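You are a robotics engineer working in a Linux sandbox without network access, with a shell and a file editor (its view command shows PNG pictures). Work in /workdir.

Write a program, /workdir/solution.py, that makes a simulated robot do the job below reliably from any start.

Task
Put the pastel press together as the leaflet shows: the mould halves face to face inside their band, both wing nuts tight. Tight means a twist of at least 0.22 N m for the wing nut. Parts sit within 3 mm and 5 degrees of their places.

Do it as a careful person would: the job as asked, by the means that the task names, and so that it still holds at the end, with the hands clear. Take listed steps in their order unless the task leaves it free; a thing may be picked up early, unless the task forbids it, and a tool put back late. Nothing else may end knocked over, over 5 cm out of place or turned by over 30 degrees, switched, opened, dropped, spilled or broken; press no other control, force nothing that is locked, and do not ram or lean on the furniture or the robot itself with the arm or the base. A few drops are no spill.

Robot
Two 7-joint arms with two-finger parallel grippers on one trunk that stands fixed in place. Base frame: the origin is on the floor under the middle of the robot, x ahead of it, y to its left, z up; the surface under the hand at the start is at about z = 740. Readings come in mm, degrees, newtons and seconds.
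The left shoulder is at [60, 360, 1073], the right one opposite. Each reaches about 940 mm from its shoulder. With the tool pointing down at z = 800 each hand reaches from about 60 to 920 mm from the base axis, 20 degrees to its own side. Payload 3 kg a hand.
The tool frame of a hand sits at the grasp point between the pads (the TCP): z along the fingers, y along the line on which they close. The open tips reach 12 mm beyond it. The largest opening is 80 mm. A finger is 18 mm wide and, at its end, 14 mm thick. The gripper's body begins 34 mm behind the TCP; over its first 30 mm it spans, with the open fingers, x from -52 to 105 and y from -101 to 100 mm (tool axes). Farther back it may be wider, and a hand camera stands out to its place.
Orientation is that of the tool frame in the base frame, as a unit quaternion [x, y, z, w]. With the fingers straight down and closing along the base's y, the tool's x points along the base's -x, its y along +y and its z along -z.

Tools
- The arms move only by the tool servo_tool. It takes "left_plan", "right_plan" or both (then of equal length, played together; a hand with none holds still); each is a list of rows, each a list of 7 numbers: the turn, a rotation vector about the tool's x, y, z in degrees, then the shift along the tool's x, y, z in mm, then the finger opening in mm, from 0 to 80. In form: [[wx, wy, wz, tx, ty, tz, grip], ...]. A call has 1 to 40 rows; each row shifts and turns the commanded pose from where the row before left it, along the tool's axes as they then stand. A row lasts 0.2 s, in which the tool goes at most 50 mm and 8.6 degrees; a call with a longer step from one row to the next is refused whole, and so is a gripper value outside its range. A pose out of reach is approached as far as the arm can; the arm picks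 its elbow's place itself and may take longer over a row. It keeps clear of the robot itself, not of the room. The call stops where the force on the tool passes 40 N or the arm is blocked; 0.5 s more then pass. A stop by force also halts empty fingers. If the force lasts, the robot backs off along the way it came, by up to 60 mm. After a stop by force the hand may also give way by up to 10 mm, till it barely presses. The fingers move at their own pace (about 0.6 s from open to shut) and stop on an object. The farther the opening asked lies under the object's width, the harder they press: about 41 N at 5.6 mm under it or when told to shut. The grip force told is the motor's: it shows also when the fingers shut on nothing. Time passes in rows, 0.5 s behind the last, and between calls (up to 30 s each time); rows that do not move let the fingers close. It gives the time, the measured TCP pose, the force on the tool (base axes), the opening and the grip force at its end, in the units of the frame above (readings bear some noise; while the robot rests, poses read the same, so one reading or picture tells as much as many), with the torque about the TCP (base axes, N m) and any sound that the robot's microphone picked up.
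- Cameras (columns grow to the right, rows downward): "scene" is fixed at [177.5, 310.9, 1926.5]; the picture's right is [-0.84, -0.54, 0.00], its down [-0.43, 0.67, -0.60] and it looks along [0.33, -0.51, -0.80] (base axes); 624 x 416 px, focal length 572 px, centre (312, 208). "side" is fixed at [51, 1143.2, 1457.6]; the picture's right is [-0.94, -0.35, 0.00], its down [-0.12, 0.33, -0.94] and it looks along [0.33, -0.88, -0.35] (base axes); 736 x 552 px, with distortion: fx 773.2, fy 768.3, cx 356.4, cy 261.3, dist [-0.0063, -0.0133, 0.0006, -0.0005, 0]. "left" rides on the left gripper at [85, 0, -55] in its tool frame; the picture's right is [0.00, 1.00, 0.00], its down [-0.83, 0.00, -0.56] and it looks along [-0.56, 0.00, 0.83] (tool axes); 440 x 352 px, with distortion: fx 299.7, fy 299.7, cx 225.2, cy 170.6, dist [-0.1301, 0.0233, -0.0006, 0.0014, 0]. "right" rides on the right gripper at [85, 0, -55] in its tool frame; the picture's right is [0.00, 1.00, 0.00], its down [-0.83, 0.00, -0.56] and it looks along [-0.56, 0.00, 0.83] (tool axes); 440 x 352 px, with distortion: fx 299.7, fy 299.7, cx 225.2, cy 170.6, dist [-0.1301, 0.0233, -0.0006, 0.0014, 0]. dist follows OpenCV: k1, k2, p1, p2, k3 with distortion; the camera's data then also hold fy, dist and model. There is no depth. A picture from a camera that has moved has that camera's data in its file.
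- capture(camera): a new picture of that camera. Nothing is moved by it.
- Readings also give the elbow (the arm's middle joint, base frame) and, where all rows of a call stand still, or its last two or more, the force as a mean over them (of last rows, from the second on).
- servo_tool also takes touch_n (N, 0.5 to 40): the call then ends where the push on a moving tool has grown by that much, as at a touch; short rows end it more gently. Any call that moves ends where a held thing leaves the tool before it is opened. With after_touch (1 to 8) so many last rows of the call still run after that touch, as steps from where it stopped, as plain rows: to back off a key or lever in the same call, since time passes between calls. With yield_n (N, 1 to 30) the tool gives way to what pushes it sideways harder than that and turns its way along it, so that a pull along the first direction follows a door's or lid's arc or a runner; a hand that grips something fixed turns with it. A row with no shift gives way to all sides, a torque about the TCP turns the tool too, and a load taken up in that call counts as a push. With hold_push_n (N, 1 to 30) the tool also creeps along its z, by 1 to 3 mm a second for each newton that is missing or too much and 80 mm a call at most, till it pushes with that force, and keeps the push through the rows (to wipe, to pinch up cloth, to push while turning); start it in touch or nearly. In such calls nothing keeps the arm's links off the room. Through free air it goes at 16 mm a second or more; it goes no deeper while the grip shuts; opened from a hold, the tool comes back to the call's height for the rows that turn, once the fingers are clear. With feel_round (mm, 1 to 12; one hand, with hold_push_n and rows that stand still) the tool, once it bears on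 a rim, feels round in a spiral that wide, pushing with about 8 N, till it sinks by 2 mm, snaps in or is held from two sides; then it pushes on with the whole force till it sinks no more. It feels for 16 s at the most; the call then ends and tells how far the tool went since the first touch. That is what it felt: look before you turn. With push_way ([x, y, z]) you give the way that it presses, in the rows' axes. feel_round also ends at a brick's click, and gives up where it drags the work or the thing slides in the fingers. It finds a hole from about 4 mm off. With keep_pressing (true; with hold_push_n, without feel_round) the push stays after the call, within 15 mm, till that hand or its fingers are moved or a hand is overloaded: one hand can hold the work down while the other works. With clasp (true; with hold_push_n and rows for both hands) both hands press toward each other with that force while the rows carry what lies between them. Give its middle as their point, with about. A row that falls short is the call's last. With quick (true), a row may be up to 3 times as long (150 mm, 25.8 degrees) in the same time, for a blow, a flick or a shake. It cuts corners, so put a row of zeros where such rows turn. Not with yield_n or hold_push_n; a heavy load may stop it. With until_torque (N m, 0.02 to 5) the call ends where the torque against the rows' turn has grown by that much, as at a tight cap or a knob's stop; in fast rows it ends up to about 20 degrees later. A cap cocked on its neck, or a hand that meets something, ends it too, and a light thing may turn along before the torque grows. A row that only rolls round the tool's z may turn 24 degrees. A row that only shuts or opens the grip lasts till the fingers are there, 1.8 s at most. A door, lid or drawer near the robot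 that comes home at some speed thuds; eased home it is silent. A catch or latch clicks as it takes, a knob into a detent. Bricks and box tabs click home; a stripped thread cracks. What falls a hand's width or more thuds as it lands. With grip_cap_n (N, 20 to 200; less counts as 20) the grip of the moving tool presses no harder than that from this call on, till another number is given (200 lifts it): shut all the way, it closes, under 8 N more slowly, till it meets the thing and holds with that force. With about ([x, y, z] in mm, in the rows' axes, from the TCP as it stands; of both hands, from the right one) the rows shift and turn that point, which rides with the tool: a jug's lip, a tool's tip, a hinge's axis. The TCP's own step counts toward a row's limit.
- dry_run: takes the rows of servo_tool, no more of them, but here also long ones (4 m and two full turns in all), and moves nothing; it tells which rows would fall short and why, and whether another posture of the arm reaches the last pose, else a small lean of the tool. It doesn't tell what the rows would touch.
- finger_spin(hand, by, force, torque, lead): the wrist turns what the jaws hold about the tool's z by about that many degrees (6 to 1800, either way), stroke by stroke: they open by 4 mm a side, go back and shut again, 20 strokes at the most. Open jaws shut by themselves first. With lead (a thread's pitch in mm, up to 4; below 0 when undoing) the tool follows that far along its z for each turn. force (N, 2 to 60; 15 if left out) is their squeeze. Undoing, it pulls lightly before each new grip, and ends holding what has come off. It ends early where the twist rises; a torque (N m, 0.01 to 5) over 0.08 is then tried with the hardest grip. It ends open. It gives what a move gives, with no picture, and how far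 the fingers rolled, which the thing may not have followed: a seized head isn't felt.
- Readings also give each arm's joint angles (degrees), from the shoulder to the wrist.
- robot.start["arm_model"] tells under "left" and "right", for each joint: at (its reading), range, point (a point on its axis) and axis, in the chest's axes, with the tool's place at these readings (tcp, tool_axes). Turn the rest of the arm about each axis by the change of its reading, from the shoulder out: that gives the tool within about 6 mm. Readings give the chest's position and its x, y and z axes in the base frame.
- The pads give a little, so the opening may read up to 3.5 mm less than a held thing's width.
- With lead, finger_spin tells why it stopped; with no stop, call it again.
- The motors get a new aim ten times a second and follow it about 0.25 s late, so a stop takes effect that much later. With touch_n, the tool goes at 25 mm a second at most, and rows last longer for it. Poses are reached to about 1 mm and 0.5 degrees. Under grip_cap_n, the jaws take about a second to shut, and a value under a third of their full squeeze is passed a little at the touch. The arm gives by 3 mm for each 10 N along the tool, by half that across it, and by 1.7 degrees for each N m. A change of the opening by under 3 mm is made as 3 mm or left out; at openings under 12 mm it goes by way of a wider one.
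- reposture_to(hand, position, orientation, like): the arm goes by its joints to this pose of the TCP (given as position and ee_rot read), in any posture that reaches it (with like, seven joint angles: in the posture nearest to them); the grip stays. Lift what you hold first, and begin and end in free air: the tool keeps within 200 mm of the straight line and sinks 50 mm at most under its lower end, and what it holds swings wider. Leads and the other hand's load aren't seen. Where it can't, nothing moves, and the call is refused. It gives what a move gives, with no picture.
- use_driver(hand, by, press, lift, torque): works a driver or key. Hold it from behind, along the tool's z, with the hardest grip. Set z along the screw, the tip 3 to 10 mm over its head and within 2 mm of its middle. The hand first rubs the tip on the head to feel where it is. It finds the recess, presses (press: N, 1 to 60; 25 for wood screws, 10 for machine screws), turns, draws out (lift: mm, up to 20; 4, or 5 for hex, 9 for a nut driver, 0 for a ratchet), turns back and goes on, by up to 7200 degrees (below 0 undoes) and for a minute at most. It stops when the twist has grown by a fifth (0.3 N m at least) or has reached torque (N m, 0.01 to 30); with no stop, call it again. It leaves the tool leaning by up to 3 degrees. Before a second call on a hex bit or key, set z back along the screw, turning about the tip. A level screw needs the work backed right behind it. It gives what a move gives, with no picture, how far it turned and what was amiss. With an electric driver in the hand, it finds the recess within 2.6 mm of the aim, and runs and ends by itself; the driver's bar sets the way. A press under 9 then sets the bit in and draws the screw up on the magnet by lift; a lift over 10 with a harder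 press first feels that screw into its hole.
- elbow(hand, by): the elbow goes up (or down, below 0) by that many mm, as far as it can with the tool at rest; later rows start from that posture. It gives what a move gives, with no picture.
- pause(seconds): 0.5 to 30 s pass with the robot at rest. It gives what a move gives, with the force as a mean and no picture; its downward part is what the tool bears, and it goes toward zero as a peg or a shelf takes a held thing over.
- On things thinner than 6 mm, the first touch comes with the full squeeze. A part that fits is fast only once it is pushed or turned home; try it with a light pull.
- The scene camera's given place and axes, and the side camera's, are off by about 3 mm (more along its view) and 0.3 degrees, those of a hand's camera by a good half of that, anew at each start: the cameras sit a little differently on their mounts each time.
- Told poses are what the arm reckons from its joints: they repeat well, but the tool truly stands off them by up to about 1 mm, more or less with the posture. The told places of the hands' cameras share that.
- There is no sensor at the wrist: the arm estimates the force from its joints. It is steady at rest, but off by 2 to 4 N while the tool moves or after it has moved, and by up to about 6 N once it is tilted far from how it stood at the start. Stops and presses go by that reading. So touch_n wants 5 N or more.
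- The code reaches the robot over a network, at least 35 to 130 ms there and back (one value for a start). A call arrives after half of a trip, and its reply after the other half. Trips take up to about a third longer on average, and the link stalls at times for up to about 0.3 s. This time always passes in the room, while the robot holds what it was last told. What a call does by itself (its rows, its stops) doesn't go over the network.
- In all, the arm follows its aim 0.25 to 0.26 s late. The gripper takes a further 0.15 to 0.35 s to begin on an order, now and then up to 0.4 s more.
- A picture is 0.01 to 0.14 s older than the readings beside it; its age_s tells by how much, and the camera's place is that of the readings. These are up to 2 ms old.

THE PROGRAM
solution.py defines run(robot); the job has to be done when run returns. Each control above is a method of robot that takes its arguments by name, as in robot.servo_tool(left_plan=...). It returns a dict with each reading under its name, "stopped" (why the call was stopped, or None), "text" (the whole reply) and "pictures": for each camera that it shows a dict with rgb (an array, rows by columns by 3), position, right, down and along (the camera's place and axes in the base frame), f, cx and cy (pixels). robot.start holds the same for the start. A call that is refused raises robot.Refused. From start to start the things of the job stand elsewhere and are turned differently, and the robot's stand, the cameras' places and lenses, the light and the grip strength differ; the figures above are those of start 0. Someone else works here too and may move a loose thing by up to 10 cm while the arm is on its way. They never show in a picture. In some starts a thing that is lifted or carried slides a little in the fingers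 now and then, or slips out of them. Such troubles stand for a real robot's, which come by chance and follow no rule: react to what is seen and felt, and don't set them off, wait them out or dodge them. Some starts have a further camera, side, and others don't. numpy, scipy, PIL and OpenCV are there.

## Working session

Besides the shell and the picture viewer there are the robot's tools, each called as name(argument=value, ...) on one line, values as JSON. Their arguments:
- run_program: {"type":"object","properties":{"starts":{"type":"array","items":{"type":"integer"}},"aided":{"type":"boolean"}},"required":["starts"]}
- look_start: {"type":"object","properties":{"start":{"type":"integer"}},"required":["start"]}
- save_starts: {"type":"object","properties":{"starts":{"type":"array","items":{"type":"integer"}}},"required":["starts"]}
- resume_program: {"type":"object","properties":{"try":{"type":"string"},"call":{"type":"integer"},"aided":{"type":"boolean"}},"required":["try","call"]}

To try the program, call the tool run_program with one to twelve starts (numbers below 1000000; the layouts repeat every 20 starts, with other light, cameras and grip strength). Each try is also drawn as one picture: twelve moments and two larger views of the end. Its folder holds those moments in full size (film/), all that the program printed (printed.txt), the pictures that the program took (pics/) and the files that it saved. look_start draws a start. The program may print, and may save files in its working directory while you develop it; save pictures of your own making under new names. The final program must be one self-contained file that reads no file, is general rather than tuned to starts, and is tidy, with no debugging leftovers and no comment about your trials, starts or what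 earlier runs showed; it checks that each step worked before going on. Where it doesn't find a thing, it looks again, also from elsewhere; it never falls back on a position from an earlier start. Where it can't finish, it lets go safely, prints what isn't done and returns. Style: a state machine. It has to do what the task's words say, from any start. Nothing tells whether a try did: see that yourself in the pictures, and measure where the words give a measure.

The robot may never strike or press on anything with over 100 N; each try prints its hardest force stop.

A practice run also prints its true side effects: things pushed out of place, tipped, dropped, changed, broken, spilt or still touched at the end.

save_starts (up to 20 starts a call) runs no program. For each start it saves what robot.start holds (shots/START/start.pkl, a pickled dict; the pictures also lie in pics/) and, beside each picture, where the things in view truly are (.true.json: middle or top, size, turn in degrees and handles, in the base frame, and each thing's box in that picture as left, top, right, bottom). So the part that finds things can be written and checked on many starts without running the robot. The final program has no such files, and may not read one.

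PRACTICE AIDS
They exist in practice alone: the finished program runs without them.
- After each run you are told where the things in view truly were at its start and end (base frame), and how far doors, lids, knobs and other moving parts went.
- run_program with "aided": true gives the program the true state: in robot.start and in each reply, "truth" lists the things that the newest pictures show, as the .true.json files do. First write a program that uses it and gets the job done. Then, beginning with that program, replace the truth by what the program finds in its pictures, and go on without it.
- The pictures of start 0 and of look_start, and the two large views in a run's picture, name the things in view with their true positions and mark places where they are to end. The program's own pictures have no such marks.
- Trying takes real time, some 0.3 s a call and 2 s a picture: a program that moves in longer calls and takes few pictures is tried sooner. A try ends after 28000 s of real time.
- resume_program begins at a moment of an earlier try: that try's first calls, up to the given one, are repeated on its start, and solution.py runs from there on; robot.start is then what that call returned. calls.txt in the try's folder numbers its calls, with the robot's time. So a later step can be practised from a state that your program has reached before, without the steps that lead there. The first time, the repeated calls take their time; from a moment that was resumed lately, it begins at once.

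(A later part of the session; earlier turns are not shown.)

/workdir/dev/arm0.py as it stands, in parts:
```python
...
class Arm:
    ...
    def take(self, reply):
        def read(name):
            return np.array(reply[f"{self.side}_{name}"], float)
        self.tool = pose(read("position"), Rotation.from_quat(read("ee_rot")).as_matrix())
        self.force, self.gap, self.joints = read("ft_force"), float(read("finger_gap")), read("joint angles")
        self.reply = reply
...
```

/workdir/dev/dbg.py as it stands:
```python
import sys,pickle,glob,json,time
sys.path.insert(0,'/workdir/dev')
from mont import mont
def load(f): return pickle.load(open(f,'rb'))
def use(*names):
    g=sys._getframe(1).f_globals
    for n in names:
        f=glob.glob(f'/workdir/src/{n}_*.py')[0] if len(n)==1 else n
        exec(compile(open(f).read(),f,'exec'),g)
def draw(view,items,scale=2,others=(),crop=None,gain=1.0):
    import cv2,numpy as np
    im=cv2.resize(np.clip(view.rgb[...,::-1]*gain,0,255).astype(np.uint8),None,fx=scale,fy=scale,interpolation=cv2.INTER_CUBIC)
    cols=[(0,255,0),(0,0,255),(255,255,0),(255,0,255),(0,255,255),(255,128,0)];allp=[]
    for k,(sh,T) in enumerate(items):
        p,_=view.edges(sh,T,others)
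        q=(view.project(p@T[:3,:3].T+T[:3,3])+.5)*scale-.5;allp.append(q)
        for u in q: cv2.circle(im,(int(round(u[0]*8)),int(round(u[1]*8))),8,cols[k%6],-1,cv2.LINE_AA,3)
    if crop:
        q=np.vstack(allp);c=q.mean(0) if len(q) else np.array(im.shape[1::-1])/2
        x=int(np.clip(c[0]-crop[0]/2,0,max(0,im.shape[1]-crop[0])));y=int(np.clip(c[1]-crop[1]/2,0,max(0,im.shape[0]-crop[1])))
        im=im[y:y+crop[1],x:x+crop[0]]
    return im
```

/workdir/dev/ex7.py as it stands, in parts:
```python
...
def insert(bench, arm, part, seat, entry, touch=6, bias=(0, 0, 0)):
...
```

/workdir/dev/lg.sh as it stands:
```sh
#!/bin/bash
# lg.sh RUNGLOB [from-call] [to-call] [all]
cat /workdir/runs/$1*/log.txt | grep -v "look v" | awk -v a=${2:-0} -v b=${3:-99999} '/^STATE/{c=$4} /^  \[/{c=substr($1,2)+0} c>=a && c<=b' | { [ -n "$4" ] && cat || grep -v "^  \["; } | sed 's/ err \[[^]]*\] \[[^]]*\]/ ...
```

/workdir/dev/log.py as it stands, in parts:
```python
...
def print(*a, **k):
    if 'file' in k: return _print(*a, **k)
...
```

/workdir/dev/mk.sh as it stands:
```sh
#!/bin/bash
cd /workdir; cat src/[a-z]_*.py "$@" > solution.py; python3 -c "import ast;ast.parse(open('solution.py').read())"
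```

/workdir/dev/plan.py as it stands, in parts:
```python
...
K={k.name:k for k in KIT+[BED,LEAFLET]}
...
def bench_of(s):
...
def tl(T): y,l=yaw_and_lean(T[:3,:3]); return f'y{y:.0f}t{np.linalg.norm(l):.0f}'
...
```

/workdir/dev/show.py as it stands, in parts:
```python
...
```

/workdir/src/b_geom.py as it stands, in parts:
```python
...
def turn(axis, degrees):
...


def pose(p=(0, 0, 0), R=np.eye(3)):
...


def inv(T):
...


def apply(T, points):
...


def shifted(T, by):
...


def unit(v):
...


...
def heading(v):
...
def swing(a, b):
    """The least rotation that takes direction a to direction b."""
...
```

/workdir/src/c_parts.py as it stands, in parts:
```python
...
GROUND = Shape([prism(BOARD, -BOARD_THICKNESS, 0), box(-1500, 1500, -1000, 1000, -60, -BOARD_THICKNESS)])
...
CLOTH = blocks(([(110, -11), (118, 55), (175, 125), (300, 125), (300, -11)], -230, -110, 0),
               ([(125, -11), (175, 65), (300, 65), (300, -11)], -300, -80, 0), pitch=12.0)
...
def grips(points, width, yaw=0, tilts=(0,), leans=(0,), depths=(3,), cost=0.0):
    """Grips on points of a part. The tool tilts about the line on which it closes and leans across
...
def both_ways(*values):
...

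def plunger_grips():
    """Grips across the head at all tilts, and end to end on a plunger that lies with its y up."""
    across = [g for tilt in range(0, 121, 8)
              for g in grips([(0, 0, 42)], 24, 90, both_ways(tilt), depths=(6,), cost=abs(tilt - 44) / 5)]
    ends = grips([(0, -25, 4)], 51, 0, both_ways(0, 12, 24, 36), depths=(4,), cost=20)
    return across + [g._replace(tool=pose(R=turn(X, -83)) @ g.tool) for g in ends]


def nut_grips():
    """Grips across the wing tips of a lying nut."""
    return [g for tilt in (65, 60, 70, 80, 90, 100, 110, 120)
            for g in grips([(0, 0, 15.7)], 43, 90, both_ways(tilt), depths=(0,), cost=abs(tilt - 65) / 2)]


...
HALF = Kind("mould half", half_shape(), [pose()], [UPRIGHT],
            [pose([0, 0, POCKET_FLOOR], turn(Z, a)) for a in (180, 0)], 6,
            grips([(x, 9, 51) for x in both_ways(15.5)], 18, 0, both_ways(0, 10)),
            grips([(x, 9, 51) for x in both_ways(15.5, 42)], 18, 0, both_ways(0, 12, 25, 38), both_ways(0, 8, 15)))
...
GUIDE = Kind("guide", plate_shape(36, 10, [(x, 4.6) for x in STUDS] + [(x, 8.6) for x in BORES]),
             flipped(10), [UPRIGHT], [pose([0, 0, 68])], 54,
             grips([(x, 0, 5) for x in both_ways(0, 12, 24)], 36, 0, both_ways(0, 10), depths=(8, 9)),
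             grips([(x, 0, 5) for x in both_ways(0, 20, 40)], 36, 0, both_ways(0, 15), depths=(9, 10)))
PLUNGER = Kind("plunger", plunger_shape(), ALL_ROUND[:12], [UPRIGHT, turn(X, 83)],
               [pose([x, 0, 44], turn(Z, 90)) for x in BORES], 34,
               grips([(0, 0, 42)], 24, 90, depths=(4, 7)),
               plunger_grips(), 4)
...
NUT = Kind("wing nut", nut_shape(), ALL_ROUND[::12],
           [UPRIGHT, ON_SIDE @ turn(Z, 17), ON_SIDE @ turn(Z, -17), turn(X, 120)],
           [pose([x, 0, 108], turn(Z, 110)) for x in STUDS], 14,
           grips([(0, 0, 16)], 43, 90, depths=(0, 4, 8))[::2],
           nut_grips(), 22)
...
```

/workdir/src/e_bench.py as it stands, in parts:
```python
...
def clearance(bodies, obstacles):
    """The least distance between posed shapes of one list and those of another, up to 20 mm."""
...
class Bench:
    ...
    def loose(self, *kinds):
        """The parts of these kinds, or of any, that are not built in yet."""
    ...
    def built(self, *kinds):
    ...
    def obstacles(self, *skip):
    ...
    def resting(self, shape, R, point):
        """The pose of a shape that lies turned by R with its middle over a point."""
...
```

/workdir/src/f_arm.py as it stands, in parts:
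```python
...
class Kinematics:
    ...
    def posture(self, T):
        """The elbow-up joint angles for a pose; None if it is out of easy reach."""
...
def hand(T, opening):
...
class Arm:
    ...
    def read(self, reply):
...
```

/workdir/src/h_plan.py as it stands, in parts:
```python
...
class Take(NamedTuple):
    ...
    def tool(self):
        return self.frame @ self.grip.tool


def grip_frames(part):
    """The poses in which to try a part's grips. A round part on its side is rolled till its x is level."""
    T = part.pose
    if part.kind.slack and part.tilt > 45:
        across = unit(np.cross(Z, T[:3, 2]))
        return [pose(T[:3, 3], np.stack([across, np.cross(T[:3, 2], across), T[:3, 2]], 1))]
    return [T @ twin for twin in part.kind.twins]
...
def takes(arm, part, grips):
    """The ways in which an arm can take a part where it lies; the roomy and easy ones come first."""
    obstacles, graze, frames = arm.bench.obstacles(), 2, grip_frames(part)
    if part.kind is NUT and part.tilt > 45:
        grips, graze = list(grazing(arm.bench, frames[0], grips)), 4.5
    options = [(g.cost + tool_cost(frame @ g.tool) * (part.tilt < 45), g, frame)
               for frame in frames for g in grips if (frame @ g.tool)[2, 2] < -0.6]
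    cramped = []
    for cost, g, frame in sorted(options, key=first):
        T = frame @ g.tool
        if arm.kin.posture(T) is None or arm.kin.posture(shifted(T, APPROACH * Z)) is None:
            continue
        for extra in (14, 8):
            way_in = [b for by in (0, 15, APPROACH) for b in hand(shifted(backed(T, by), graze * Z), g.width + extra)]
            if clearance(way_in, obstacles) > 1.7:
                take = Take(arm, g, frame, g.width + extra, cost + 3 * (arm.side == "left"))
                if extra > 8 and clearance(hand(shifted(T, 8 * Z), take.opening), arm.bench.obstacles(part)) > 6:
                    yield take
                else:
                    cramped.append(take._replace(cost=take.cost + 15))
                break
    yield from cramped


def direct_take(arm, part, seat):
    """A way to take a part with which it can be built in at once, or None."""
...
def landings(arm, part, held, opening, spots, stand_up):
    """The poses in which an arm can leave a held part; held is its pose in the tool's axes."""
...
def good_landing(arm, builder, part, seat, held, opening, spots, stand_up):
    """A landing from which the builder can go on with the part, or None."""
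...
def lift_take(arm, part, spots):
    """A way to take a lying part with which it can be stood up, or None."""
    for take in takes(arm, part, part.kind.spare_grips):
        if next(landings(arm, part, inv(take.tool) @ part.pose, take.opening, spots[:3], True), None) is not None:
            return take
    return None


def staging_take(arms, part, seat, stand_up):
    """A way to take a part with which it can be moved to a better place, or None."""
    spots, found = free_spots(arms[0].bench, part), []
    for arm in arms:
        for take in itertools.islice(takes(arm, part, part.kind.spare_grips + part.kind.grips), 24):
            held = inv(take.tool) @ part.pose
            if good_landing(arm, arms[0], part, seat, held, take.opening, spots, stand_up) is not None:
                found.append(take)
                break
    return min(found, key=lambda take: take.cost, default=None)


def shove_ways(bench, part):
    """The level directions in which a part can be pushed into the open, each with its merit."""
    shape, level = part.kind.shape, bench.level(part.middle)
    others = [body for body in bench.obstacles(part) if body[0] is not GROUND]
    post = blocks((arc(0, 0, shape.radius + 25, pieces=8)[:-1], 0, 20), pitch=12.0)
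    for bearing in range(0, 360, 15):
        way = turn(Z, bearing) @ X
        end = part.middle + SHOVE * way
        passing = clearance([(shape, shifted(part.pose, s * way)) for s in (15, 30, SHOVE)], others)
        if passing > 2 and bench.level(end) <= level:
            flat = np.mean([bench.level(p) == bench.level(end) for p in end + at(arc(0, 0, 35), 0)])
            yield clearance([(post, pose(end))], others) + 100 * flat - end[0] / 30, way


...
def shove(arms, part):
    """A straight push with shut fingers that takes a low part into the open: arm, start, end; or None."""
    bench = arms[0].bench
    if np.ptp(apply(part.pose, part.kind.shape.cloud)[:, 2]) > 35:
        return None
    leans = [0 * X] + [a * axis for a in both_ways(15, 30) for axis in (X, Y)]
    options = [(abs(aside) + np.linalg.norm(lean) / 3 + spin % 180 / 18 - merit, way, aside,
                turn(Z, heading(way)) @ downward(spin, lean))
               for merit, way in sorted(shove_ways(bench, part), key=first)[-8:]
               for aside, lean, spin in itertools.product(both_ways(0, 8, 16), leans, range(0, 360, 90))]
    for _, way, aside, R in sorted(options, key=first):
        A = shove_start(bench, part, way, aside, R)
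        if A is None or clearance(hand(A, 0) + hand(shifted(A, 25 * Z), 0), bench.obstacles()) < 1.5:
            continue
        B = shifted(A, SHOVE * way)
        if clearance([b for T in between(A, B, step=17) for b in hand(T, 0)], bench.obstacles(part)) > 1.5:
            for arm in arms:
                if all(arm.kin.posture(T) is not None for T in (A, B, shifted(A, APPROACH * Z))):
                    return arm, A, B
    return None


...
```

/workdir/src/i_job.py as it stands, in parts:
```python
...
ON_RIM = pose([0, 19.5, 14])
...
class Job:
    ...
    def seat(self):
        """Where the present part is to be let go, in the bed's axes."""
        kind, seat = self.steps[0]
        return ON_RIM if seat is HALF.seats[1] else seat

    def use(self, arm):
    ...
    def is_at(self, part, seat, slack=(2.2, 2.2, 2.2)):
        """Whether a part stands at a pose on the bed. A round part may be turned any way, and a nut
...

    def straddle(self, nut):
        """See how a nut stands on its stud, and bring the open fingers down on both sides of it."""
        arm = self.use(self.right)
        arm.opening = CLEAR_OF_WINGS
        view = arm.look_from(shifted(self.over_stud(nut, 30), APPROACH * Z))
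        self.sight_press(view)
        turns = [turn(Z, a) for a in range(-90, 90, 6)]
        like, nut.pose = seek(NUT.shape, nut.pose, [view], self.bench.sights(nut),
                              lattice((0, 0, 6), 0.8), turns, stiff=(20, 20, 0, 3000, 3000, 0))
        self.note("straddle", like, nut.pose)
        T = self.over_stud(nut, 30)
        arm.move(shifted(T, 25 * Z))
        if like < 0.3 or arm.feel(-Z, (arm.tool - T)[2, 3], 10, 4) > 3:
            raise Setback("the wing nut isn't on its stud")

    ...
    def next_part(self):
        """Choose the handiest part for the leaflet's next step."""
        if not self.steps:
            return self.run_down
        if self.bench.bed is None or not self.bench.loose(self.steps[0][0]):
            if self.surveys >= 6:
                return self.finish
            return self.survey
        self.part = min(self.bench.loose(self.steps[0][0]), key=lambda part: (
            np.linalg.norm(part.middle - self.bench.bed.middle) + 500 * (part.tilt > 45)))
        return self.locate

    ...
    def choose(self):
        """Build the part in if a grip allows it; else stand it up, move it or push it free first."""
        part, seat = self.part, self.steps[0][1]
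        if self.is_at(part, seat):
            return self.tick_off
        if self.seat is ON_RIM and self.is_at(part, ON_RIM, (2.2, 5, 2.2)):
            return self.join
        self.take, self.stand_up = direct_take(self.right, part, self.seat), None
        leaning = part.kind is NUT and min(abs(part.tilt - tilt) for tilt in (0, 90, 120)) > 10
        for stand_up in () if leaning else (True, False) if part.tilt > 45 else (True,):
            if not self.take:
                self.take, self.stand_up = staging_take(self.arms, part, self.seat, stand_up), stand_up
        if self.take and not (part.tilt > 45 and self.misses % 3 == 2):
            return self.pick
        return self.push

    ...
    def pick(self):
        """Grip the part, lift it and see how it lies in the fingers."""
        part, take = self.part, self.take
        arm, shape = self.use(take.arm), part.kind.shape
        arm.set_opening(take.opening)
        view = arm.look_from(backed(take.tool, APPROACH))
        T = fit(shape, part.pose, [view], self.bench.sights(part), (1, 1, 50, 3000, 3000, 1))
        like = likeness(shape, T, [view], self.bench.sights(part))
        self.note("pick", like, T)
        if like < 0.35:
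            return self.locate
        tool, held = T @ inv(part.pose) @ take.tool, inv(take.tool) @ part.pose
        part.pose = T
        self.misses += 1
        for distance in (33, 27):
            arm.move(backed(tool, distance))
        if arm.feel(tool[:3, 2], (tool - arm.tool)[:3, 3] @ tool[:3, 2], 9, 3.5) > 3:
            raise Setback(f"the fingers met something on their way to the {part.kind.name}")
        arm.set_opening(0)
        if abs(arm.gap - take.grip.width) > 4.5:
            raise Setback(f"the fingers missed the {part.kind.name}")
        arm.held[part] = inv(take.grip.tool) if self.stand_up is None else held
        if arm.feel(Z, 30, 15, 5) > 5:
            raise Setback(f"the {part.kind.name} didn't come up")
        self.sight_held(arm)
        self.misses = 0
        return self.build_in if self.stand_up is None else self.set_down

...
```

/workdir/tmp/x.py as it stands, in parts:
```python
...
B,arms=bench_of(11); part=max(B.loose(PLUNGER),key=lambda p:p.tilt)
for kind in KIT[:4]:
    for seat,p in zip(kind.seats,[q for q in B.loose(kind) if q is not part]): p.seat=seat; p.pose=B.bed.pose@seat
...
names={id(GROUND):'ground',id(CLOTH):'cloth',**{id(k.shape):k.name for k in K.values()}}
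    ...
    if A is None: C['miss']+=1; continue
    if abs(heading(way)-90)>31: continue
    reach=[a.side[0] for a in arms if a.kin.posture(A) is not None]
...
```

```bash
cd /workdir; sed -i 's/^for kind in KIT\[:4\]:/for kind in KIT[:0]:/; s/abs(heading(way)-90)>31/abs(heading(way)-90)>16/' tmp/x.py; cat >> tmp/x.py <<'E'
print(shove(arms,part))
for a in arms:
    res=[]
    for z,lean,tilt,sp,flip in itertools.product((6,12,20,42),both_ways(0,10,20,30),range(60,150,10),(0,),(0,180)):
      for depth in (6,9):
        F=grip_frames(part)[0]
        for sg in (1,-1):
          g=grips([(0,0,z)],17 if z<30 else 24,90,[sg*tilt],[lean],[depth])[flip//180]; T=F@g.tool
          if T[2,2]>-0.6 or a.kin.posture(T) is None: continue
          c=[(round(clearance(hand(T,g.width+8),[o]),1),names.get(id(o[0]),'fit')) for o in B.obstacles(part)]
          res.append((min(c),z,lean,sg*tilt,flip,depth,tl(T)))
    for r in sorted(res,key=lambda b:-b[0][0])[:6]: print(a.side,r)
E
python3 tmp/x.py
```

```text
[(24, 120), (25, 105), (38, 90), (45, 15), (54, 75), (54, 60), (56, 45), (56, 30)]
Counter({'reach': 2005, 'miss': 832})
((np.float64(5.139975451243975), 'plunger'), 90, 16, -15, 20, 270, ['r'], array([ 21.5, 111.7,  19.8]))
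((np.float64(4.75752325740125), 'ground'), 105, 22, -15, 20, 90, ['r'], array([ 20. , 112.2,  19.8]))
((np.float64(4.75752325740125), 'ground'), 105, 22, -15, 20, 270, ['r'], array([ 20. , 112.2,  19.8]))
((np.float64(3.813890442771589), 'plunger'), 90, 16, -15, -20, 270, ['r'], array([ 14. , 111.8,  19.8]))
((np.float64(3.4943052995386825), 'plunger'), 90, 22, -30, 0, 90, ['r'], array([ 25.7, 106.2,  16.9]))
((np.float64(3.494305299538679), 'plunger'), 90, 16, -15, 0, 270, ['r'], array([ 25.7, 109.7,  15.9]))
((np.float64(2.6003841406122508), 'plunger'), 75, 8, -15, -20, 270, ['r'], array([ 10.1, 114.9,  19.8]))
((np.float64(2.0013062910163093), 'ground'), 75, 22, -15, 20, 270, ['r'], array([20.3, 97.6, 19.8]))
((np.float64(2.0010821099607945), 'ground'), 90, 22, -15, 20, 270, ['r'], array([ 21.5, 105.7,  19.8]))
((np.float64(1.9994381094114289), 'ground'), 75, 22, -15, -20, 270, ['r'], array([13. , 99.6, 19.8]))
((np.float64(1.999337731895917), 'ground'), 75, 16, -15, -20, 270, ['r'], array([ 14.6, 105.4,  19.8]))
((np.float64(1.9992370423036547), 'ground'), 90, 22, -15, -20, 270, ['r'], array([ 13.9, 105.8,  19.8]))
(<plan.Arm object at 0x7f2a8f1ecc20>, array([[  -0.3,    0.9,    0.2,  821.5],
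       [   1. ,    0.2,    0.1, -195.8],
       [   0. ,    0.3,   -1. ,  768.4],
       [   0. ,    0. ,    0. ,    1. ]]), array([[  -0.3,    0.9,    0.2,  869.8],
       [   1. ,    0.2,    0.1, -182.9],
       [   0. ,    0.3,   -1. ,  768.4],
       [   0. ,    0. ,    0. ,    1. ]]))
right ((np.float64(-1.9), 'ground'), 12, -10, 110, 0, 9, 'y-165t29')
right ((np.float64(-2.2), 'leaflet'), 12, -10, 100, 0, 9, 'y-164t20')
right ((np.float64(-2.2), 'leaflet'), 12, -10, 100, 180, 9, 'y16t20')
right ((np.float64(-3.4), 'leaflet'), 12, -10, 90, 0, 9, 'y-163t12')
right ((np.float64(-3.4), 'leaflet'), 12, -10, 90, 180, 9, 'y17t12')
right ((np.float64(-3.6), 'ground'), 6, -10, 90, 0, 6, 'y-163t12')
```

```bash
cd /workdir; python3 - <<'E'
p='src/h_plan.py'; s=open(p).read()
s=s.replace("+ 100 * flat - end[0] / 30, way","+ 100 * flat - end[0] / 30 - 2 * max(0, end[0] - 780), way")
s=s.replace("leans = [0 * X] + [a * axis for a in both_ways(15, 30) for axis in (X, Y)]","leans = [(a, b, 0) for a in both_ways(0, 15, 30) for b in both_ways(0, 20)]")
s=s.replace("both_ways(0, 8, 16), leans","both_ways(0, 9, 18), leans")
open(p,'w').write(s)
p='src/i_job.py'; s=open(p).read()
s=s.replace('''        kind, seat = self.steps[0]
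        return ON_RIM if seat is HALF.seats[1] else seat
''','''        seat = next(seat for kind, seat in self.steps if kind is self.part.kind)
        return ON_RIM if seat is HALF.seats[1] else seat

    def hemmed_in(self, part):
        """Whether a part lies behind the bed, where the press will stand in the hand's way."""
        x, y, _ = apply(inv(self.bench.bed.pose), part.middle)
        return abs(x) < 110 and y > 50 and not self.bench.built(GUIDE)
''')
s=s.replace('''        self.part = min(self.bench.loose(self.steps[0][0]), key=lambda part: (
            np.linalg.norm(part.middle - self.bench.bed.middle) + 500 * (part.tilt > 45)))
''','''        early = [part for part in self.bench.loose(PLUNGER, NUT) if self.hemmed_in(part) and self.rounds < 8]
        self.part = min(early or self.bench.loose(self.steps[0][0]), key=lambda part: (
            np.linalg.norm(part.middle - self.bench.bed.middle) + 500 * (part.tilt > 45)))
''')
s=s.replace('''        part, seat = self.part, self.steps[0][1]
        if self.is_at(part, seat):
''','''        part, (kind, seat) = self.part, self.steps[0]
        if part.kind is not kind and not self.hemmed_in(part):
            self.rounds = 0
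            return self.next_part
        if part.kind is kind and self.is_at(part, seat):
''')
s=s.replace("self.take, self.stand_up = direct_take(self.right, part, self.seat), None","self.take = direct_take(self.right, part, self.seat) if part.kind is kind else None\n        self.stand_up = None")
open(p,'w').write(s)
E
cat > tmp/x.py <<'E'
import sys; sys.path.insert(0,'/workdir/dev')
from plan import *
np.set_printoptions(precision=1,suppress=True)
B,arms=bench_of(11); part=max(B.loose(PLUNGER),key=lambda p:p.tilt); t0=time.time()
sh=shove(arms,part); w=unit((sh[2]-sh[1])[:3,3]); print(sh[0].side,heading(w),tl(sh[1]),(inv(B.bed.pose)@sh[1])[:3,3],time.time()-t0)
P=part.pose
for d,a in ((30,0),(45,0),(45,30),(45,-30),(60,45),(70,0)):
    part.pose=B.resting(PLUNGER.shape,turn(Z,a)@P[:3,:3],apply(P,PLUNGER.shape.middle)+d*w+a/4*X*(a>0))
    t=staging_take(arms,part,PLUNGER.seats[0],True) or staging_take(arms,part,PLUNGER.seats[0],False)
    print(d,a,part.middle,t and (t.arm.side,tl(t.tool),t.grip.width))
E
python3 tmp/x.py
```

```text
right 105.00000000000001 y-165t25 [ 19.  116.   19.8] 3.773892879486084
30 0 [ 852.5 -164.8  751.3] None
45 0 [ 848.6 -150.3  751.3] None
45 30 [ 856.1 -150.3  751.3] None
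45 -30 [ 848.6 -150.3  751.3] None
60 45 [ 856.  -135.8  751.3] None
70 0 [ 842.1 -126.1  751.3] None
```

```bash
cd /workdir; cat > tmp/x.py <<'E'
import sys; sys.path.insert(0,'/workdir/dev')
from plan import *
np.set_printoptions(precision=1,suppress=True)
B,arms=bench_of(11); part=max(B.loose(PLUNGER),key=lambda p:p.tilt); t0=time.time()
names={id(GROUND):'ground',id(CLOTH):'cloth',**{id(k.shape):k.name for k in K.values()}}
P=part.pose; w=Y
for d,ang,dx in ((25,0,0),(45,0,0),(45,30,5),(45,-30,0),(60,60,0),(50,90,-10)):
    part.pose=B.resting(PLUNGER.shape,turn(Z,ang)@P[:3,:3],apply(P,PLUNGER.shape.middle)+d*w+dx*X); res=[]; F=grip_frames(part)[0]
    G=[(z,lean,tilt,g) for z,lean,tilt in itertools.product((20,42),both_ways(0,12),range(70,150,10)) for g in grips([(0,0,z)],17 if z<30 else 24,90,both_ways(tilt),[lean],[6])]
    G+=[('end',0,0,g) for g in PLUNGER.spare_grips if g.width>40]
    for z,lean,tilt,g in G:
          T=F@g.tool
          if T[2,2]>-0.6: continue
          r=[a.side[0] for a in arms if a.kin.posture(T) is not None]
          if not r: continue
          c=[(round(float(clearance(hand(shifted(T,2*Z),g.width+8),[o])),1),names.get(id(o[0]),'fit')) for o in B.obstacles(part)]
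          res.append((min(c),z,lean,tilt,tl(T),r))
    print(d,ang,part.middle)
    for r in sorted(res,key=lambda b:-b[0][0])[:4]: print('  ',r)
E
python3 tmp/x.py
```

```text
25 0 [ 860.2 -168.8  751.3]
   ((0.0, 'bed'), 20, 0, 120, 'y-163t37', ['r'])
   ((-0.8, 'ground'), 20, -12, 100, 'y-165t21', ['r'])
   ((-0.8, 'ground'), 20, -12, 100, 'y15t21', ['r'])
   ((-3.2, 'bed'), 20, -12, 110, 'y-166t29', ['r'])
45 0 [ 860.2 -148.8  751.3]
   ((-0.1, 'bed'), 20, 0, 120, 'y-163t37', ['r'])
   ((-1.9, 'bed'), 20, -12, 110, 'y-166t29', ['r'])
   ((-2.3, 'cloth'), 20, -12, 100, 'y-165t21', ['r'])
   ((-2.3, 'cloth'), 20, -12, 100, 'y15t21', ['r'])
45 30 [ 865.2 -148.8  751.3]
   ((-21.0, 'leaflet'), 20, -12, 90, 'y46t14', ['r'])
   ((-21.1, 'leaflet'), 42, -12, 100, 'y45t21', ['r'])
   ((-21.5, 'leaflet'), 20, -12, 100, 'y45t21', ['r'])
   ((-22.3, 'leaflet'), 20, -12, 110, 'y44t29', ['r'])
45 -30 [ 860.2 -148.8  751.3]
   ((-8.5, 'bed'), 20, 12, 120, 'y171t39', ['r'])
   ((-8.5, 'bed'), 20, 12, 120, 'y-9t39', ['r'])
   ((-8.8, 'cloth'), 20, 12, 110, 'y170t29', ['r'])
   ((-11.1, 'bed'), 20, 12, 110, 'y-10t29', ['r'])
60 60 [ 860.2 -133.8  751.3]
   ((-2.8, 'bed'), 20, -12, 90, 'y76t14', ['r'])
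   ((-8.6, 'cloth'), 42, -12, 100, 'y75t21', ['r'])
   ((-9.6, 'leaflet'), 42, -12, 110, 'y-106t29', ['r'])
   ((-9.8, 'leaflet'), 42, -12, 110, 'y74t29', ['r'])
50 90 [ 850.2 -143.8  751.3]
   ((-1.2, 'ground'), 'end', 0, 0, 'y-163t24', ['r'])
   ((-1.2, 'ground'), 'end', 0, 0, 'y17t24', ['r'])
   ((-2.1, 'bed'), 'end', 0, 0, 'y-163t36', ['r'])
   ((-4.4, 'ground'), 20, -12, 100, 'y-75t21', ['r'])
```

```bash
cd /workdir; cat > tmp/x.py <<'E'
import sys; sys.path.insert(0,'/workdir/dev')
from plan import *
from scipy.optimize import minimize
np.set_printoptions(precision=1,suppress=True)
B,arms=bench_of(11); part=max(B.loose(PLUNGER),key=lambda p:p.tilt); t0=time.time()
names={id(GROUND):'ground',id(CLOTH):'cloth',**{id(k.shape):k.name for k in K.values()}}
P=part.pose; obs=[o for o in B.obstacles(part) if names.get(id(o[0])) in('ground','cloth','bed','leaflet')]
for d in (0,12,30):
  part.pose=shifted(P,d*Y); F=grip_frames(part)[0]; out=[]
  def make(v,sg,fl):
    z,lean,tilt,dev=v; g=grips([(0,0,z)],17,90,[sg*tilt],[lean],[8])[fl]; T=F@g.tool
    return pose(T[:3,3],turn(T[:3,2],dev)@T[:3,:3])
  rng=np.random.default_rng(0)
  for k in range(2500):
    v=rng.uniform([5,-30,85,-12],[24,30,140,12]); sg,fl=rng.choice([1,-1]),rng.integers(2); T=make(v,sg,fl)
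    if T[2,2]>-.6: continue
    c=[(round(float(clearance(hand(shifted(T,2*Z),24),[o])),1),names.get(id(o[0]),'fit')) for o in obs]
    if min(c)[0]>-2 and arms[0].kin.posture(T) is not None: out.append((min(c),v,tl(T),[x[0] for x in c]))
  print(d,len(out))
  for r in sorted(out,key=lambda b:-b[0][0])[:5]: print('  ',r)
E
python3 tmp/x.py
```

```text
0 19
   ((0.8, 'ground'), array([ 10.8, -10.8, 108.3,  10.3]), 'y-176t27', [0.8, 5.9, 4.4, 2.8])
   ((-0.0, 'leaflet'), array([ 13.2, -11.6, 103.4,   7. ]), 'y8t23', [0.3, 4.6, 0.7, -0.0])
   ((-0.0, 'ground'), array([ 11.5, -10.8, 102.7,   4.6]), 'y-169t22', [-0.0, 10.3, 9.6, 0.3])
   ((-0.3, 'leaflet'), array([ 8.8,  0.7, 93.9,  9.8]), 'y7t11', [0.3, 5.6, 19.5, -0.3])
   ((-0.4, 'leaflet'), array([ 14.5, -10.1, 104.1,  11. ]), 'y-176t23', [1.6, 0.9, 8.5, -0.4])
12 34
   ((0.8, 'ground'), array([ 10.8, -10.8, 108.3,  10.3]), 'y-176t27', [0.8, 5.5, 1.9, 3.0])
   ((0.3, 'leaflet'), array([ 8.8,  0.7, 93.9,  9.8]), 'y7t11', [0.4, 3.3, 20.0, 0.3])
   ((0.2, 'leaflet'), array([ 13.2, -11.6, 103.4,   7. ]), 'y8t23', [0.3, 3.6, 0.6, 0.2])
   ((0.0, 'ground'), array([ 11.5, -10.8, 102.7,   4.6]), 'y-169t22', [0.0, 8.2, 6.5, 0.5])
   ((-0.2, 'leaflet'), array([ 11.2,  -7. , 100.2,   6.5]), 'y10t18', [1.3, 6.9, 7.1, -0.2])
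30 64
   ((3.1, 'ground'), array([ 18.5,  -2.4, 112.9,   7. ]), 'y-170t30', [3.1, 8.8, 3.8, 10.6])
   ((2.8, 'cloth'), array([ 17.7,  -1.7, 102.3,   6.9]), 'y-170t19', [4.5, 2.8, 13.3, 3.9])
   ((2.7, 'cloth'), array([ 19.7,  -0.6, 107.5,   9.4]), 'y-172t25', [3.0, 2.7, 9.5, 6.3])
   ((2.2, 'ground'), array([ 19.4,  -0.2, 114.1,   6.9]), 'y-170t31', [2.2, 10.2, 3.9, 6.8])
   ((1.9, 'leaflet'), array([ 19.2,  -1.8, 102.9,   5.6]), 'y11t20', [4.8, 3.4, 5.2, 1.9])
```

```bash
cd /workdir; python3 - <<'E'
p='src/c_parts.py'; s=open(p).read()
a=s.index("def plunger_grips():"); b=s.index("def nut_grips():")
s=s[:a]+'''def plunger_grips():
    """Grips across the head at all tilts and, for a plunger that lies cramped with its y up, end to
    end and across the stem."""
    head = [g for tilt in range(0, 121, 8)
            for g in grips([(0, 0, 42)], 24, 90, both_ways(tilt), depths=(6,), cost=abs(tilt - 44) / 5)]
    ends = grips([(0, -25, 4)], 51, 0, both_ways(0, 12, 24, 36), depths=(4,), cost=20)
    stem = grips([(0, 0, 19), (0, 0, 11)], 16.5, 90, both_ways(72, 84, 96, 108), both_ways(0, 11), (8,), 30)
    return (head + [g._replace(tool=pose(R=turn(X, -83)) @ g.tool) for g in ends]
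            + [g._replace(tool=g.tool @ pose(R=turn(Z, a)), cost=g.cost + abs(a)) for g in stem for a in both_ways(0, 10)])


'''+s[b:]
open(p,'w').write(s)
p='src/h_plan.py'; s=open(p).read()
s=s.replace('''        return self.frame @ self.grip.tool

''','''        return self.frame @ self.grip.tool

    def in_hand(self, part):
        """The part's pose in the tool's axes once it is gripped. The pads square all but a nut."""
        axes, held = self.grip.tool[:3, :3], inv(self.tool) @ part.pose
        across = max([*axes, *-axes], key=itemgetter(1))
        return held if part.kind is NUT else pose(6 * Z, swing(across, Y)) @ pose(-6 * Z) @ held

''')
s=s.replace("landings(arm, part, inv(take.tool) @ part.pose, take.opening","landings(arm, part, take.in_hand(part), take.opening")
s=s.replace("            held = inv(take.tool) @ part.pose\n            if good_landing(arm, arms[0], part, seat, held, take.opening","            if good_landing(arm, arms[0], part, seat, take.in_hand(part), take.opening")
s=s.replace("obstacles, graze, frames = arm.bench.obstacles(), 2, grip_frames(part)","obstacles, graze, frames = arm.bench.obstacles(), 2 if part.tilt < 45 else 3.5, grip_frames(part)")
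open(p,'w').write(s)
p='src/i_job.py'; s=open(p).read()
s=s.replace("tool, held = T @ inv(part.pose) @ take.tool, inv(take.tool) @ part.pose","tool, held = T @ inv(part.pose) @ take.tool, take.in_hand(part)")
open(p,'w').write(s)
E
cat > tmp/x.py <<'E'
import sys; sys.path.insert(0,'/workdir/dev')
from plan import *
np.set_printoptions(precision=1,suppress=True)
B,arms=bench_of(11); part=max(B.loose(PLUNGER),key=lambda p:p.tilt); t0=time.time()
P=part.pose;w=Y
for d,a in ((0,0),(30,0),(45,0),(45,15),(45,-30)):
    part.pose=B.resting(PLUNGER.shape,turn(Z,a)@P[:3,:3],apply(P,PLUNGER.shape.middle)+d*w+a/4*X*(a>0))
    t=staging_take(arms,part,PLUNGER.seats[0],True) or staging_take(arms,part,PLUNGER.seats[0],False)
    print(d,a,part.middle,t and (t.arm.side,tl(t.tool),t.grip.width),time.time()-t0)
E
python3 tmp/x.py; dev/mk.sh dev/log.py
```

```text
0 0 [ 860.2 -193.8  751.3] None 4.114129066467285
30 0 [ 860.2 -163.8  751.3] ('right', 'y-173t25', 16.5) 11.419870853424072
45 0 [ 860.2 -148.8  751.3] ('right', 'y-173t25', 16.5) 18.024643182754517
45 15 [ 864.  -148.8  751.3] None 20.275376558303833
45 -30 [ 860.2 -148.8  751.3] ('right', 'y180t27', 16.5) 26.38484239578247
```

run_program(starts=[20,22])

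```text
start 20: the program ran to its end; ended at 1604 s after 679 calls; force stops 0; side effects: none; picture: runs/023_start20/film.png
truly, at the start (base frame, mm): mould half middle [743.0, -75.0, 781.0], turned 90.0 degrees; mould half middle [715.0, 11.0, 781.0], turned -16.0 degrees; steel mould band middle [564.0, -45.0, 760.0], turned 175.0 degrees; red plunger guide middle [588.0, -300.0, 764.0], turned -90.0 degrees; beech plunger middle [643.0, -353.0, 776.0], turned -161.0 degrees; beech plunger middle [617.0, -661.0, 776.0], turned 65.0 degrees; beech plunger middle [615.0, -560.0, 776.0], turned 37.0 degrees; black press bar middle [683.0, -555.0, 758.0], turned -90.0 degrees; wing nut middle [575.0, -453.0, 760.0], turned -179.0 degrees; wing nut middle [737.0, -664.0, 760.0], turned 19.0 degrees; press board middle [673.0, -300.0, 752.0], turned -90.0 degrees
truly, at the end (base frame, mm): mould half middle [721.0, -299.0, 789.0], turned 90.0 degrees; mould half middle [744.0, -299.0, 789.0], turned -90.0 degrees; steel mould band middle [732.0, -299.0, 794.0], turned -90.0 degrees; red plunger guide middle [732.0, -299.0, 824.0], turned 90.0 degrees; beech plunger middle [733.0, -268.0, 819.0], turned 102.0 degrees; beech plunger middle [732.0, -330.0, 819.0], turned -21.0 degrees; beech plunger middle [733.0, -299.0, 819.0], turned -100.0 degrees; black press bar middle [731.0, -299.0, 852.0], turned -90.0 degrees; wing nut middle [732.0, -230.0, 870.0], turned -8.0 degrees; wing nut middle [732.0, -370.0, 870.0], turned 56.0 degrees
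setback in build_in: the right arm didn't get there: out of reach
setback in build_in: the right arm didn't get there: stopped in row 15 (right hand): the held thing left the tool; the commanded pose is now the measured one
setback in build_in: the right arm didn't get there: out of reach
setback in start_thread: row 1 steps farther than a row can; nothing moved
done

start 22: the program ran to its end; ended at 1638 s after 745 calls; force stops 0; side effects: none; picture: runs/023_start22/film.png
truly, at the start (base frame, mm): mould half middle [751.0, 50.0, 781.0], turned -95.0 degrees; mould half middle [673.0, 70.0, 781.0], turned -20.0 degrees; steel mould band middle [524.0, 90.0, 760.0], turned -164.0 degrees; red plunger guide middle [588.0, -200.0, 764.0], turned -90.0 degrees; beech plunger middle [640.0, -290.0, 776.0], turned 29.0 degrees; beech plunger middle [582.0, -579.0, 776.0], turned 122.0 degrees; beech plunger middle [761.0, -538.0, 776.0], turned -22.0 degrees; black press bar middle [674.0, -505.0, 758.0], turned 104.0 degrees; wing nut middle [567.0, -369.0, 760.0], turned -54.0 degrees; wing nut middle [571.0, -525.0, 760.0], turned -49.0 degrees; press board middle [673.0, -200.0, 752.0], turned -90.0 degrees; press bed middle [733.0, -200.0, 812.0], turned -90.0 degrees
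truly, at the end (base frame, mm): mould half middle [722.0, -200.0, 789.0], turned 90.0 degrees; mould half middle [744.0, -200.0, 789.0], turned -91.0 degrees; steel mould band middle [733.0, -200.0, 794.0], turned -90.0 degrees; red plunger guide middle [733.0, -199.0, 824.0], turned -90.0 degrees; beech plunger middle [733.0, -168.0, 819.0], turned -65.0 degrees; beech plunger middle [733.0, -230.0, 819.0], turned 27.0 degrees; beech plunger middle [733.0, -199.0, 819.0], turned 74.0 degrees; black press bar middle [734.0, -201.0, 852.0], turned -91.0 degrees; wing nut middle [734.0, -130.0, 870.0], turned -30.0 degrees; wing nut middle [732.0, -270.0, 870.0], turned -146.0 degrees
setback in pick: the mould half isn't in the fingers as it should be
setback in join: the right arm didn't get there: out of reach
setback in build_in: the right arm didn't get there: stopped in row 15 (right hand): the held thing left the tool; the commanded pose is now the measured one
setback in build_in: the right arm didn't get there: out of reach
setback in build_in: the right arm didn't get there: stopped in row 19 (right hand): the held thing left the tool; the commanded pose is now the measured one
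done
```

```bash
cd /workdir; for r in 023_start20 023_start22; do echo == $r; grep -B2 "^SETBACK" runs/$r/log.txt | grep -v "^--" | sed 's/ F \[.*gap/ gap/; s/\[ */[/g; s/  */ /g; s/(right hand)//; s/; the commanded.*//' | cut -c1-230; grep -h "^NOTE \(twist\|straddle\)" runs/$r/log.txt | sed 's/rv.*//; s/NOTE //; s/ v[0-9]* \[.* \([0-9.]*\) *\]/@\1/; s/twist /t/; s/straddle /S/' | tr '\n' ' '; echo; done
```

```text
== 023_start20
STATE build_in call 121 guide
 [122] r n35 -> [642.6 -301. 897.8] yaw -156.35 lean [0.34 0.07] err [-90.32 -1.17 -0.24] [0.34 -0.09 113.36] gap 35.7 q [74 99 -98 113 95 101 118] 
SETBACK build_in Setback("the right arm didn't get there: out of reach")
STATE build_in call 184 plunger
 [185] r n23 -> [693.6 -389.1 913.9] yaw -59.23 lean [-0.31 -0.09] err [-39.22 -90.71 23.86] [-0.36 0.38 30.69] gap 0.0 q [60 76 -86 102 76 83 18] ['heard: thud', 'stopped in row 15 : the held thing left the tool
SETBACK build_in Setback("the right arm didn't get there: stopped in row 15 : the held thing left the tool
STATE build_in call 249 bar
 [250] r n36 -> [704.5 -448. 898.2] yaw -164.83 lean [0.2 0.26] err [-27.59 -149.63 -0.18] [0.23 -0.11 104.99] gap 25.8 q [51 92 -95 98 91 96 118] 
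SETBACK build_in Setback("the right arm didn't get there: out of reach")
 [340] r n20 {'until_torque': 0.3} -> [732.1 -229.2 882.3] yaw 91.94 lean [-0.16 -0. ] err [0.13 0.75 2.95] [0.2 0. 161.99] gap 42.6 q [57 57 -60 92 54 64 -109] ['stopped in row 3 : the torque grew by the amount asked
 [341] r n1 -> [732.1 -229.2 882.3] yaw 91.94 lean [-0.16 -0. ] err [0. 0. 0.] [0. 0. 0.] gap 55.5 q [57 57 -60 92 54 64 -109] 
SETBACK start_thread Refused('row 1 steps farther than a row can; nothing moved')
S76@115.37  t1@  t0@114.58  t-1@113.96  t1@113.33  t3@  t1@112.08  t1@111.45  t2@110.83  t2@  t1@110.21  t1@109.58  t0@  S72@113.59  t-1@113.37  t1@112.74  t1@112.12  t0@111.49  t0@110.87  t2@110.25  t1@109.62  t0@  S72@109.53  t1@109.42  t2@108.91  S74@109.35  t3@  t2@108.73  S69@108.74  t0@108.63  t1@108.12  S69@  t3@108.45  t0@107.97  S68@108.19  t3@108.07  t66@  S71@108.15  t62@108.15  S71@107.89  t78@107.89  
== 023_start22
 [63] look v22 tool-read [0.06 0.52 0.08]
NOTE hand 24 v22 [-259.29 -64.61 21.57] rv [7.8 -11.83 68.99] tilt 13.3 [-16.08 -9.01 61.74] rv [-0.05 166.47 0.23]
SETBACK pick Setback("the mould half isn't in the fingers as it should be")
 [86] r n1 -> [761.7 -185. 864.3] yaw -90.16 lean [-0. -0.65] err [-0.07 0.22 -0.03] [0.03 0.21 0.27] gap 71.8 q [21 45 -8 84 7 52 100] 
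 [87] r n33 -> [756.1 -192.5 889.5] yaw -137.44 lean [0.17 -0.43] err [13.61 23.3 41.69] [-0.42 -0.39 132.77] gap 71.8 q [62 90 -93 80 90 92 119] 
SETBACK join Setback("the right arm didn't get there: out of reach")
STATE build_in call 119 band
 [120] r n32 -> [575. 0.1 922.4] yaw 37.56 lean [-0.04 0.11] err [-158.82 213.99 75.05] [0.09 0.03 -52.31] gap 7.0 q [68 29 -36 108 22 50 -16] ['heard: thud', 'stopped in row 15 : the held thing left the tool
SETBACK build_in Setback("the right arm didn't get there: stopped in row 15 : the held thing left the tool
STATE build_in call 163 guide
 [164] r n36 -> [723.8 -200.2 898.9] yaw -102.50 lean [0.22 -0.27] err [-10.22 0.46 -0.53] [-0.02 -0.19 -12.18] gap 35.5 q [-41 83 88 90 -83 87 -209] 
SETBACK build_in Setback("the right arm didn't get there: out of reach")
STATE build_in call 231 plunger
 [232] r n29 -> [742. -306.9 941.4] yaw -63.76 lean [0.07 -0.32] err [8.69 -107.26 50.12] [-0.22 -0.29 26.54] gap 0.0 q [-11 32 18 94 -12 55 75] ['heard: thud', 'stopped in row 19 : the held thing left the tool
SETBACK build_in Setback("the right arm didn't get there: stopped in row 19 : the held thing left the tool
S74@113.49  t-1@113.27  t4@112.65  t0@112.02  t-1@  t3@110.77  t-1@110.15  t1@109.52  t1@  S71@113.85  t1@113.63  t0@  t1@112.38  t-4@111.75  t0@111.13  t1@  t3@109.88  t0@109.25  t0@  S72@109.49  t2@109.01  t4@108.86  S72@108.96  t4@108.76  t1@108.33  S73@108.91  t3@108.43  t0@108.28  S70@108.61  t4@108.42  t-2@107.99  S72@108.34  t18@108.02  t52@107.99  S69@108.07  t6@107.88  t19@107.63  S74@  t92@108.14  S77@107.79  t115@107.69  S70@108.23  t36@108.22  
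```

View /workdir/runs/023_start22/film.png

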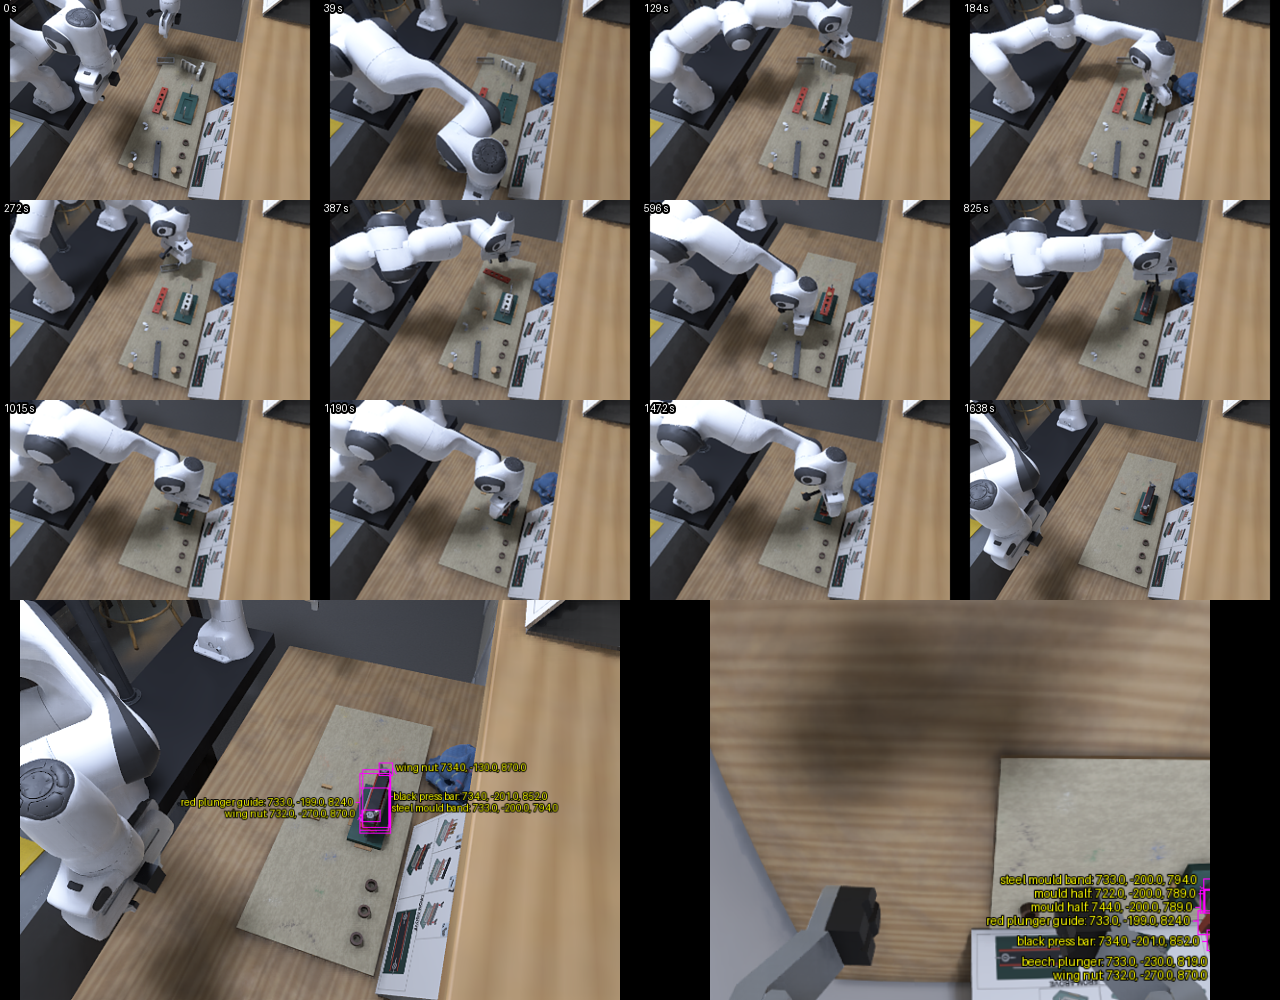

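```bash
cd /workdir; dev/lg.sh 023_start22 52 100 all | sed 's/ F \[.*gap/ gap/; s/ lean \[[^]]*\]//' | cut -c1-150 | sed -n 1,26p; dev/lg.sh 023_start22 119 150 | grep -v "^PRINT\|^> \(rec\|next\|cho\)" | head -12;  dev/lg.sh 023_start22 231 290 | grep -v "^PRINT\|^> \(rec\|next\|cho\)"| head -24; dev/lg.sh 023_start20 184 220 | grep -v "^PRINT\|^> \(rec\|next\|cho\)"| head -10; python3 dev/show.py 023_start22 1.2 3 21o 22o 23o
```

```text
 [53] r n23 -> [679.5 81.2 880.6] yaw 59.7 gap 79.9 q [27 58 17 58 -17 72 -17] 
locate 77 v20 [-259.5 -64.6 -0.6] tilt 0.0
> choose call 54 mould half
> pick call 54 mould half
 [55] r n1 -> [679.5 81.2 880.7] yaw 59.7 gap 31.8 q [27 58 17 58 -17 72 -17] 
 [56] r n17 -> [658.8 73.3 851. ] yaw -20.7 gap 31.8 q [33 49 4 77 -4 54 59] 
pick 72 v21 [-259.4 -64.9 -0.5] tilt 0.0
 [58] r n2 -> [657.9 73.8 839.6] yaw -20.8 gap 31.8 q [33 50 4 78 -4 52 59] 
 [59] r n2 -> [658.2 73.6 832.9] yaw -20.7 gap 31.8 q [33 51 4 77 -4 53 59] 
 [60] r n8 {'touch_n': 9} -> [658.8 73.1 806.2] yaw -20.7 gap 31.8 q [32 54 6 76 -6 51 60] 
 [61] r n1 -> [658.9 73. 806.2] yaw -20.7 gap 17.8 q [32 54 6 76 -6 51 60] 
 [62] r n6 {'touch_n': 15} -> [658.3 73.1 836. ] yaw -20.7 gap 0.0 q [32 51 6 77 -6 53 60] ['stopped in row 6 (right hand): the held thing left the t
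hand 24 v22 [-259.2 -64.6 21.5] tilt 13.3 [-16.0 -9.0 61.7] rv [-0.0 166.4 0.2]
SETBACK pick Setback("the mould half isn't in the fingers as it should be")
PRINT setback in pick: the mould half isn't in the fingers as it should be
> recover call 63 mould half
 [64] r n6 -> [658.5 73.4 881. ] yaw -20.7 gap 0.0 q [32 47 6 77 -5 57 59] 
> next_part call 64 mould half
> locate call 64 mould half
 [65] r n12 -> [680.3 58.3 883.8] yaw -59.5 gap 79.9 q [31 48 2 74 5 58 90] 
 [67] r n23 -> [679. 80.7 883.8] yaw 59.9 gap 79.9 q [27 57 17 58 -17 72 -17] 
locate 75 v24 [-261.8 -70.8 -0.8] tilt 0.0
> choose call 68 mould half
> pick call 68 mould half
 [69] r n1 -> [679.1 80.7 883.8] yaw 59.9 gap 31.8 q [27 57 17 58 -17 72 -17] 
 [70] r n17 -> [652.3 76.5 850.5] yaw -20.7 gap 31.8 q [33 48 4 78 -4 53 59] 
> build_in call 119 band
SETBACK build_in Setback("the right arm didn't get there: stopped in row 15 (right hand): the held thing left the tool; the commanded pose is now the measured one")
> locate call 122 band
locate 60 v37 [-237.4 -168.3 -0.9] tilt 0.0
> locate call 126 band
locate 66 v39 [-237.5 -168.2 -0.9] tilt 0.0
> pick call 130 band
pick 68 v40 [-237.0 -168.1 -0.5] tilt 0.0
hand 66 v41 [-236.7 -168.7 29.7] tilt 0.2 [-14.6 0.0 15.0] rv [-179.9 0.2 -0.0]
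> build_in call 139 band
hand 60 v42 [-0.6 1.0 76.5] tilt 1.8 [-14.2 -0.0 16.4] rv [-179.8 0.0 3.0]
> check_seat call 149 band
> build_in call 231 plunger
SETBACK build_in Setback("the right arm didn't get there: stopped in row 19 (right hand): the held thing left the tool; the commanded pose is now the measured one")
> locate call 233 plunger
locate 62 v66 [168.3 42.3 7.2] tilt 83.0
> locate call 237 plunger
locate 67 v68 [167.8 42.2 7.4] tilt 83.0
> push call 241 plunger
> locate call 246 plunger
locate 69 v70 [169.5 25.7 7.0] tilt 83.0
> pick call 251 plunger
pick 70 v71 [169.4 25.3 6.9] tilt 83.0
hand 67 v72 [169.7 24.5 37.3] tilt 83.1 [-42.7 -0.1 7.7] rv [-70.7 70.5 -68.2]
> set_down call 260 plunger
hand 67 v73 [131.6 -60.2 22.6] tilt 83.3 [-42.5 -0.2 7.5 ] rv [-70.6 70.3 -68.2]
> locate call 266 plunger
locate 78 v75 [131.9 -60.7 6.4] tilt 83.0
> pick call 270 plunger
pick 70 v76 [131.8 -59.8 6.4] tilt 83.0
hand 54 v77 [132.3 -61.6 36.6] tilt 82.7 [-35.7 0. 23.5] rv [-88.6 88.0 -54.9]
> set_down call 279 plunger
hand 62 v78 [135.6 -85.1 16.4] tilt 2.6 [-34.5 -0.0 24.1] rv [-89.5 88.9 -54.1]
> locate call 285 plunger
locate 62 v80 [140.3 -83.3 0.9 ] tilt 0.0
> pick call 289 plunger
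> build_in call 184 plunger
SETBACK build_in Setback("the right arm didn't get there: stopped in row 15 (right hand): the held thing left the tool; the commanded pose is now the measured one")
> locate call 186 plunger
locate 63 v54 [124.7 -55.4 0.6] tilt 0.0
> locate call 190 plunger
locate 56 v56 [124.8 -55.2 1.2] tilt 0.0
> pick call 194 plunger
pick 64 v57 [124.8 -55.3 1.1] tilt 0.0
hand 73 v58 [125.2 -54.3 30.7] tilt 0.2 [-1.0 -0.4 49.5 ] rv [-126.8 -126.8 0.1]
> build_in call 203 plunger
```

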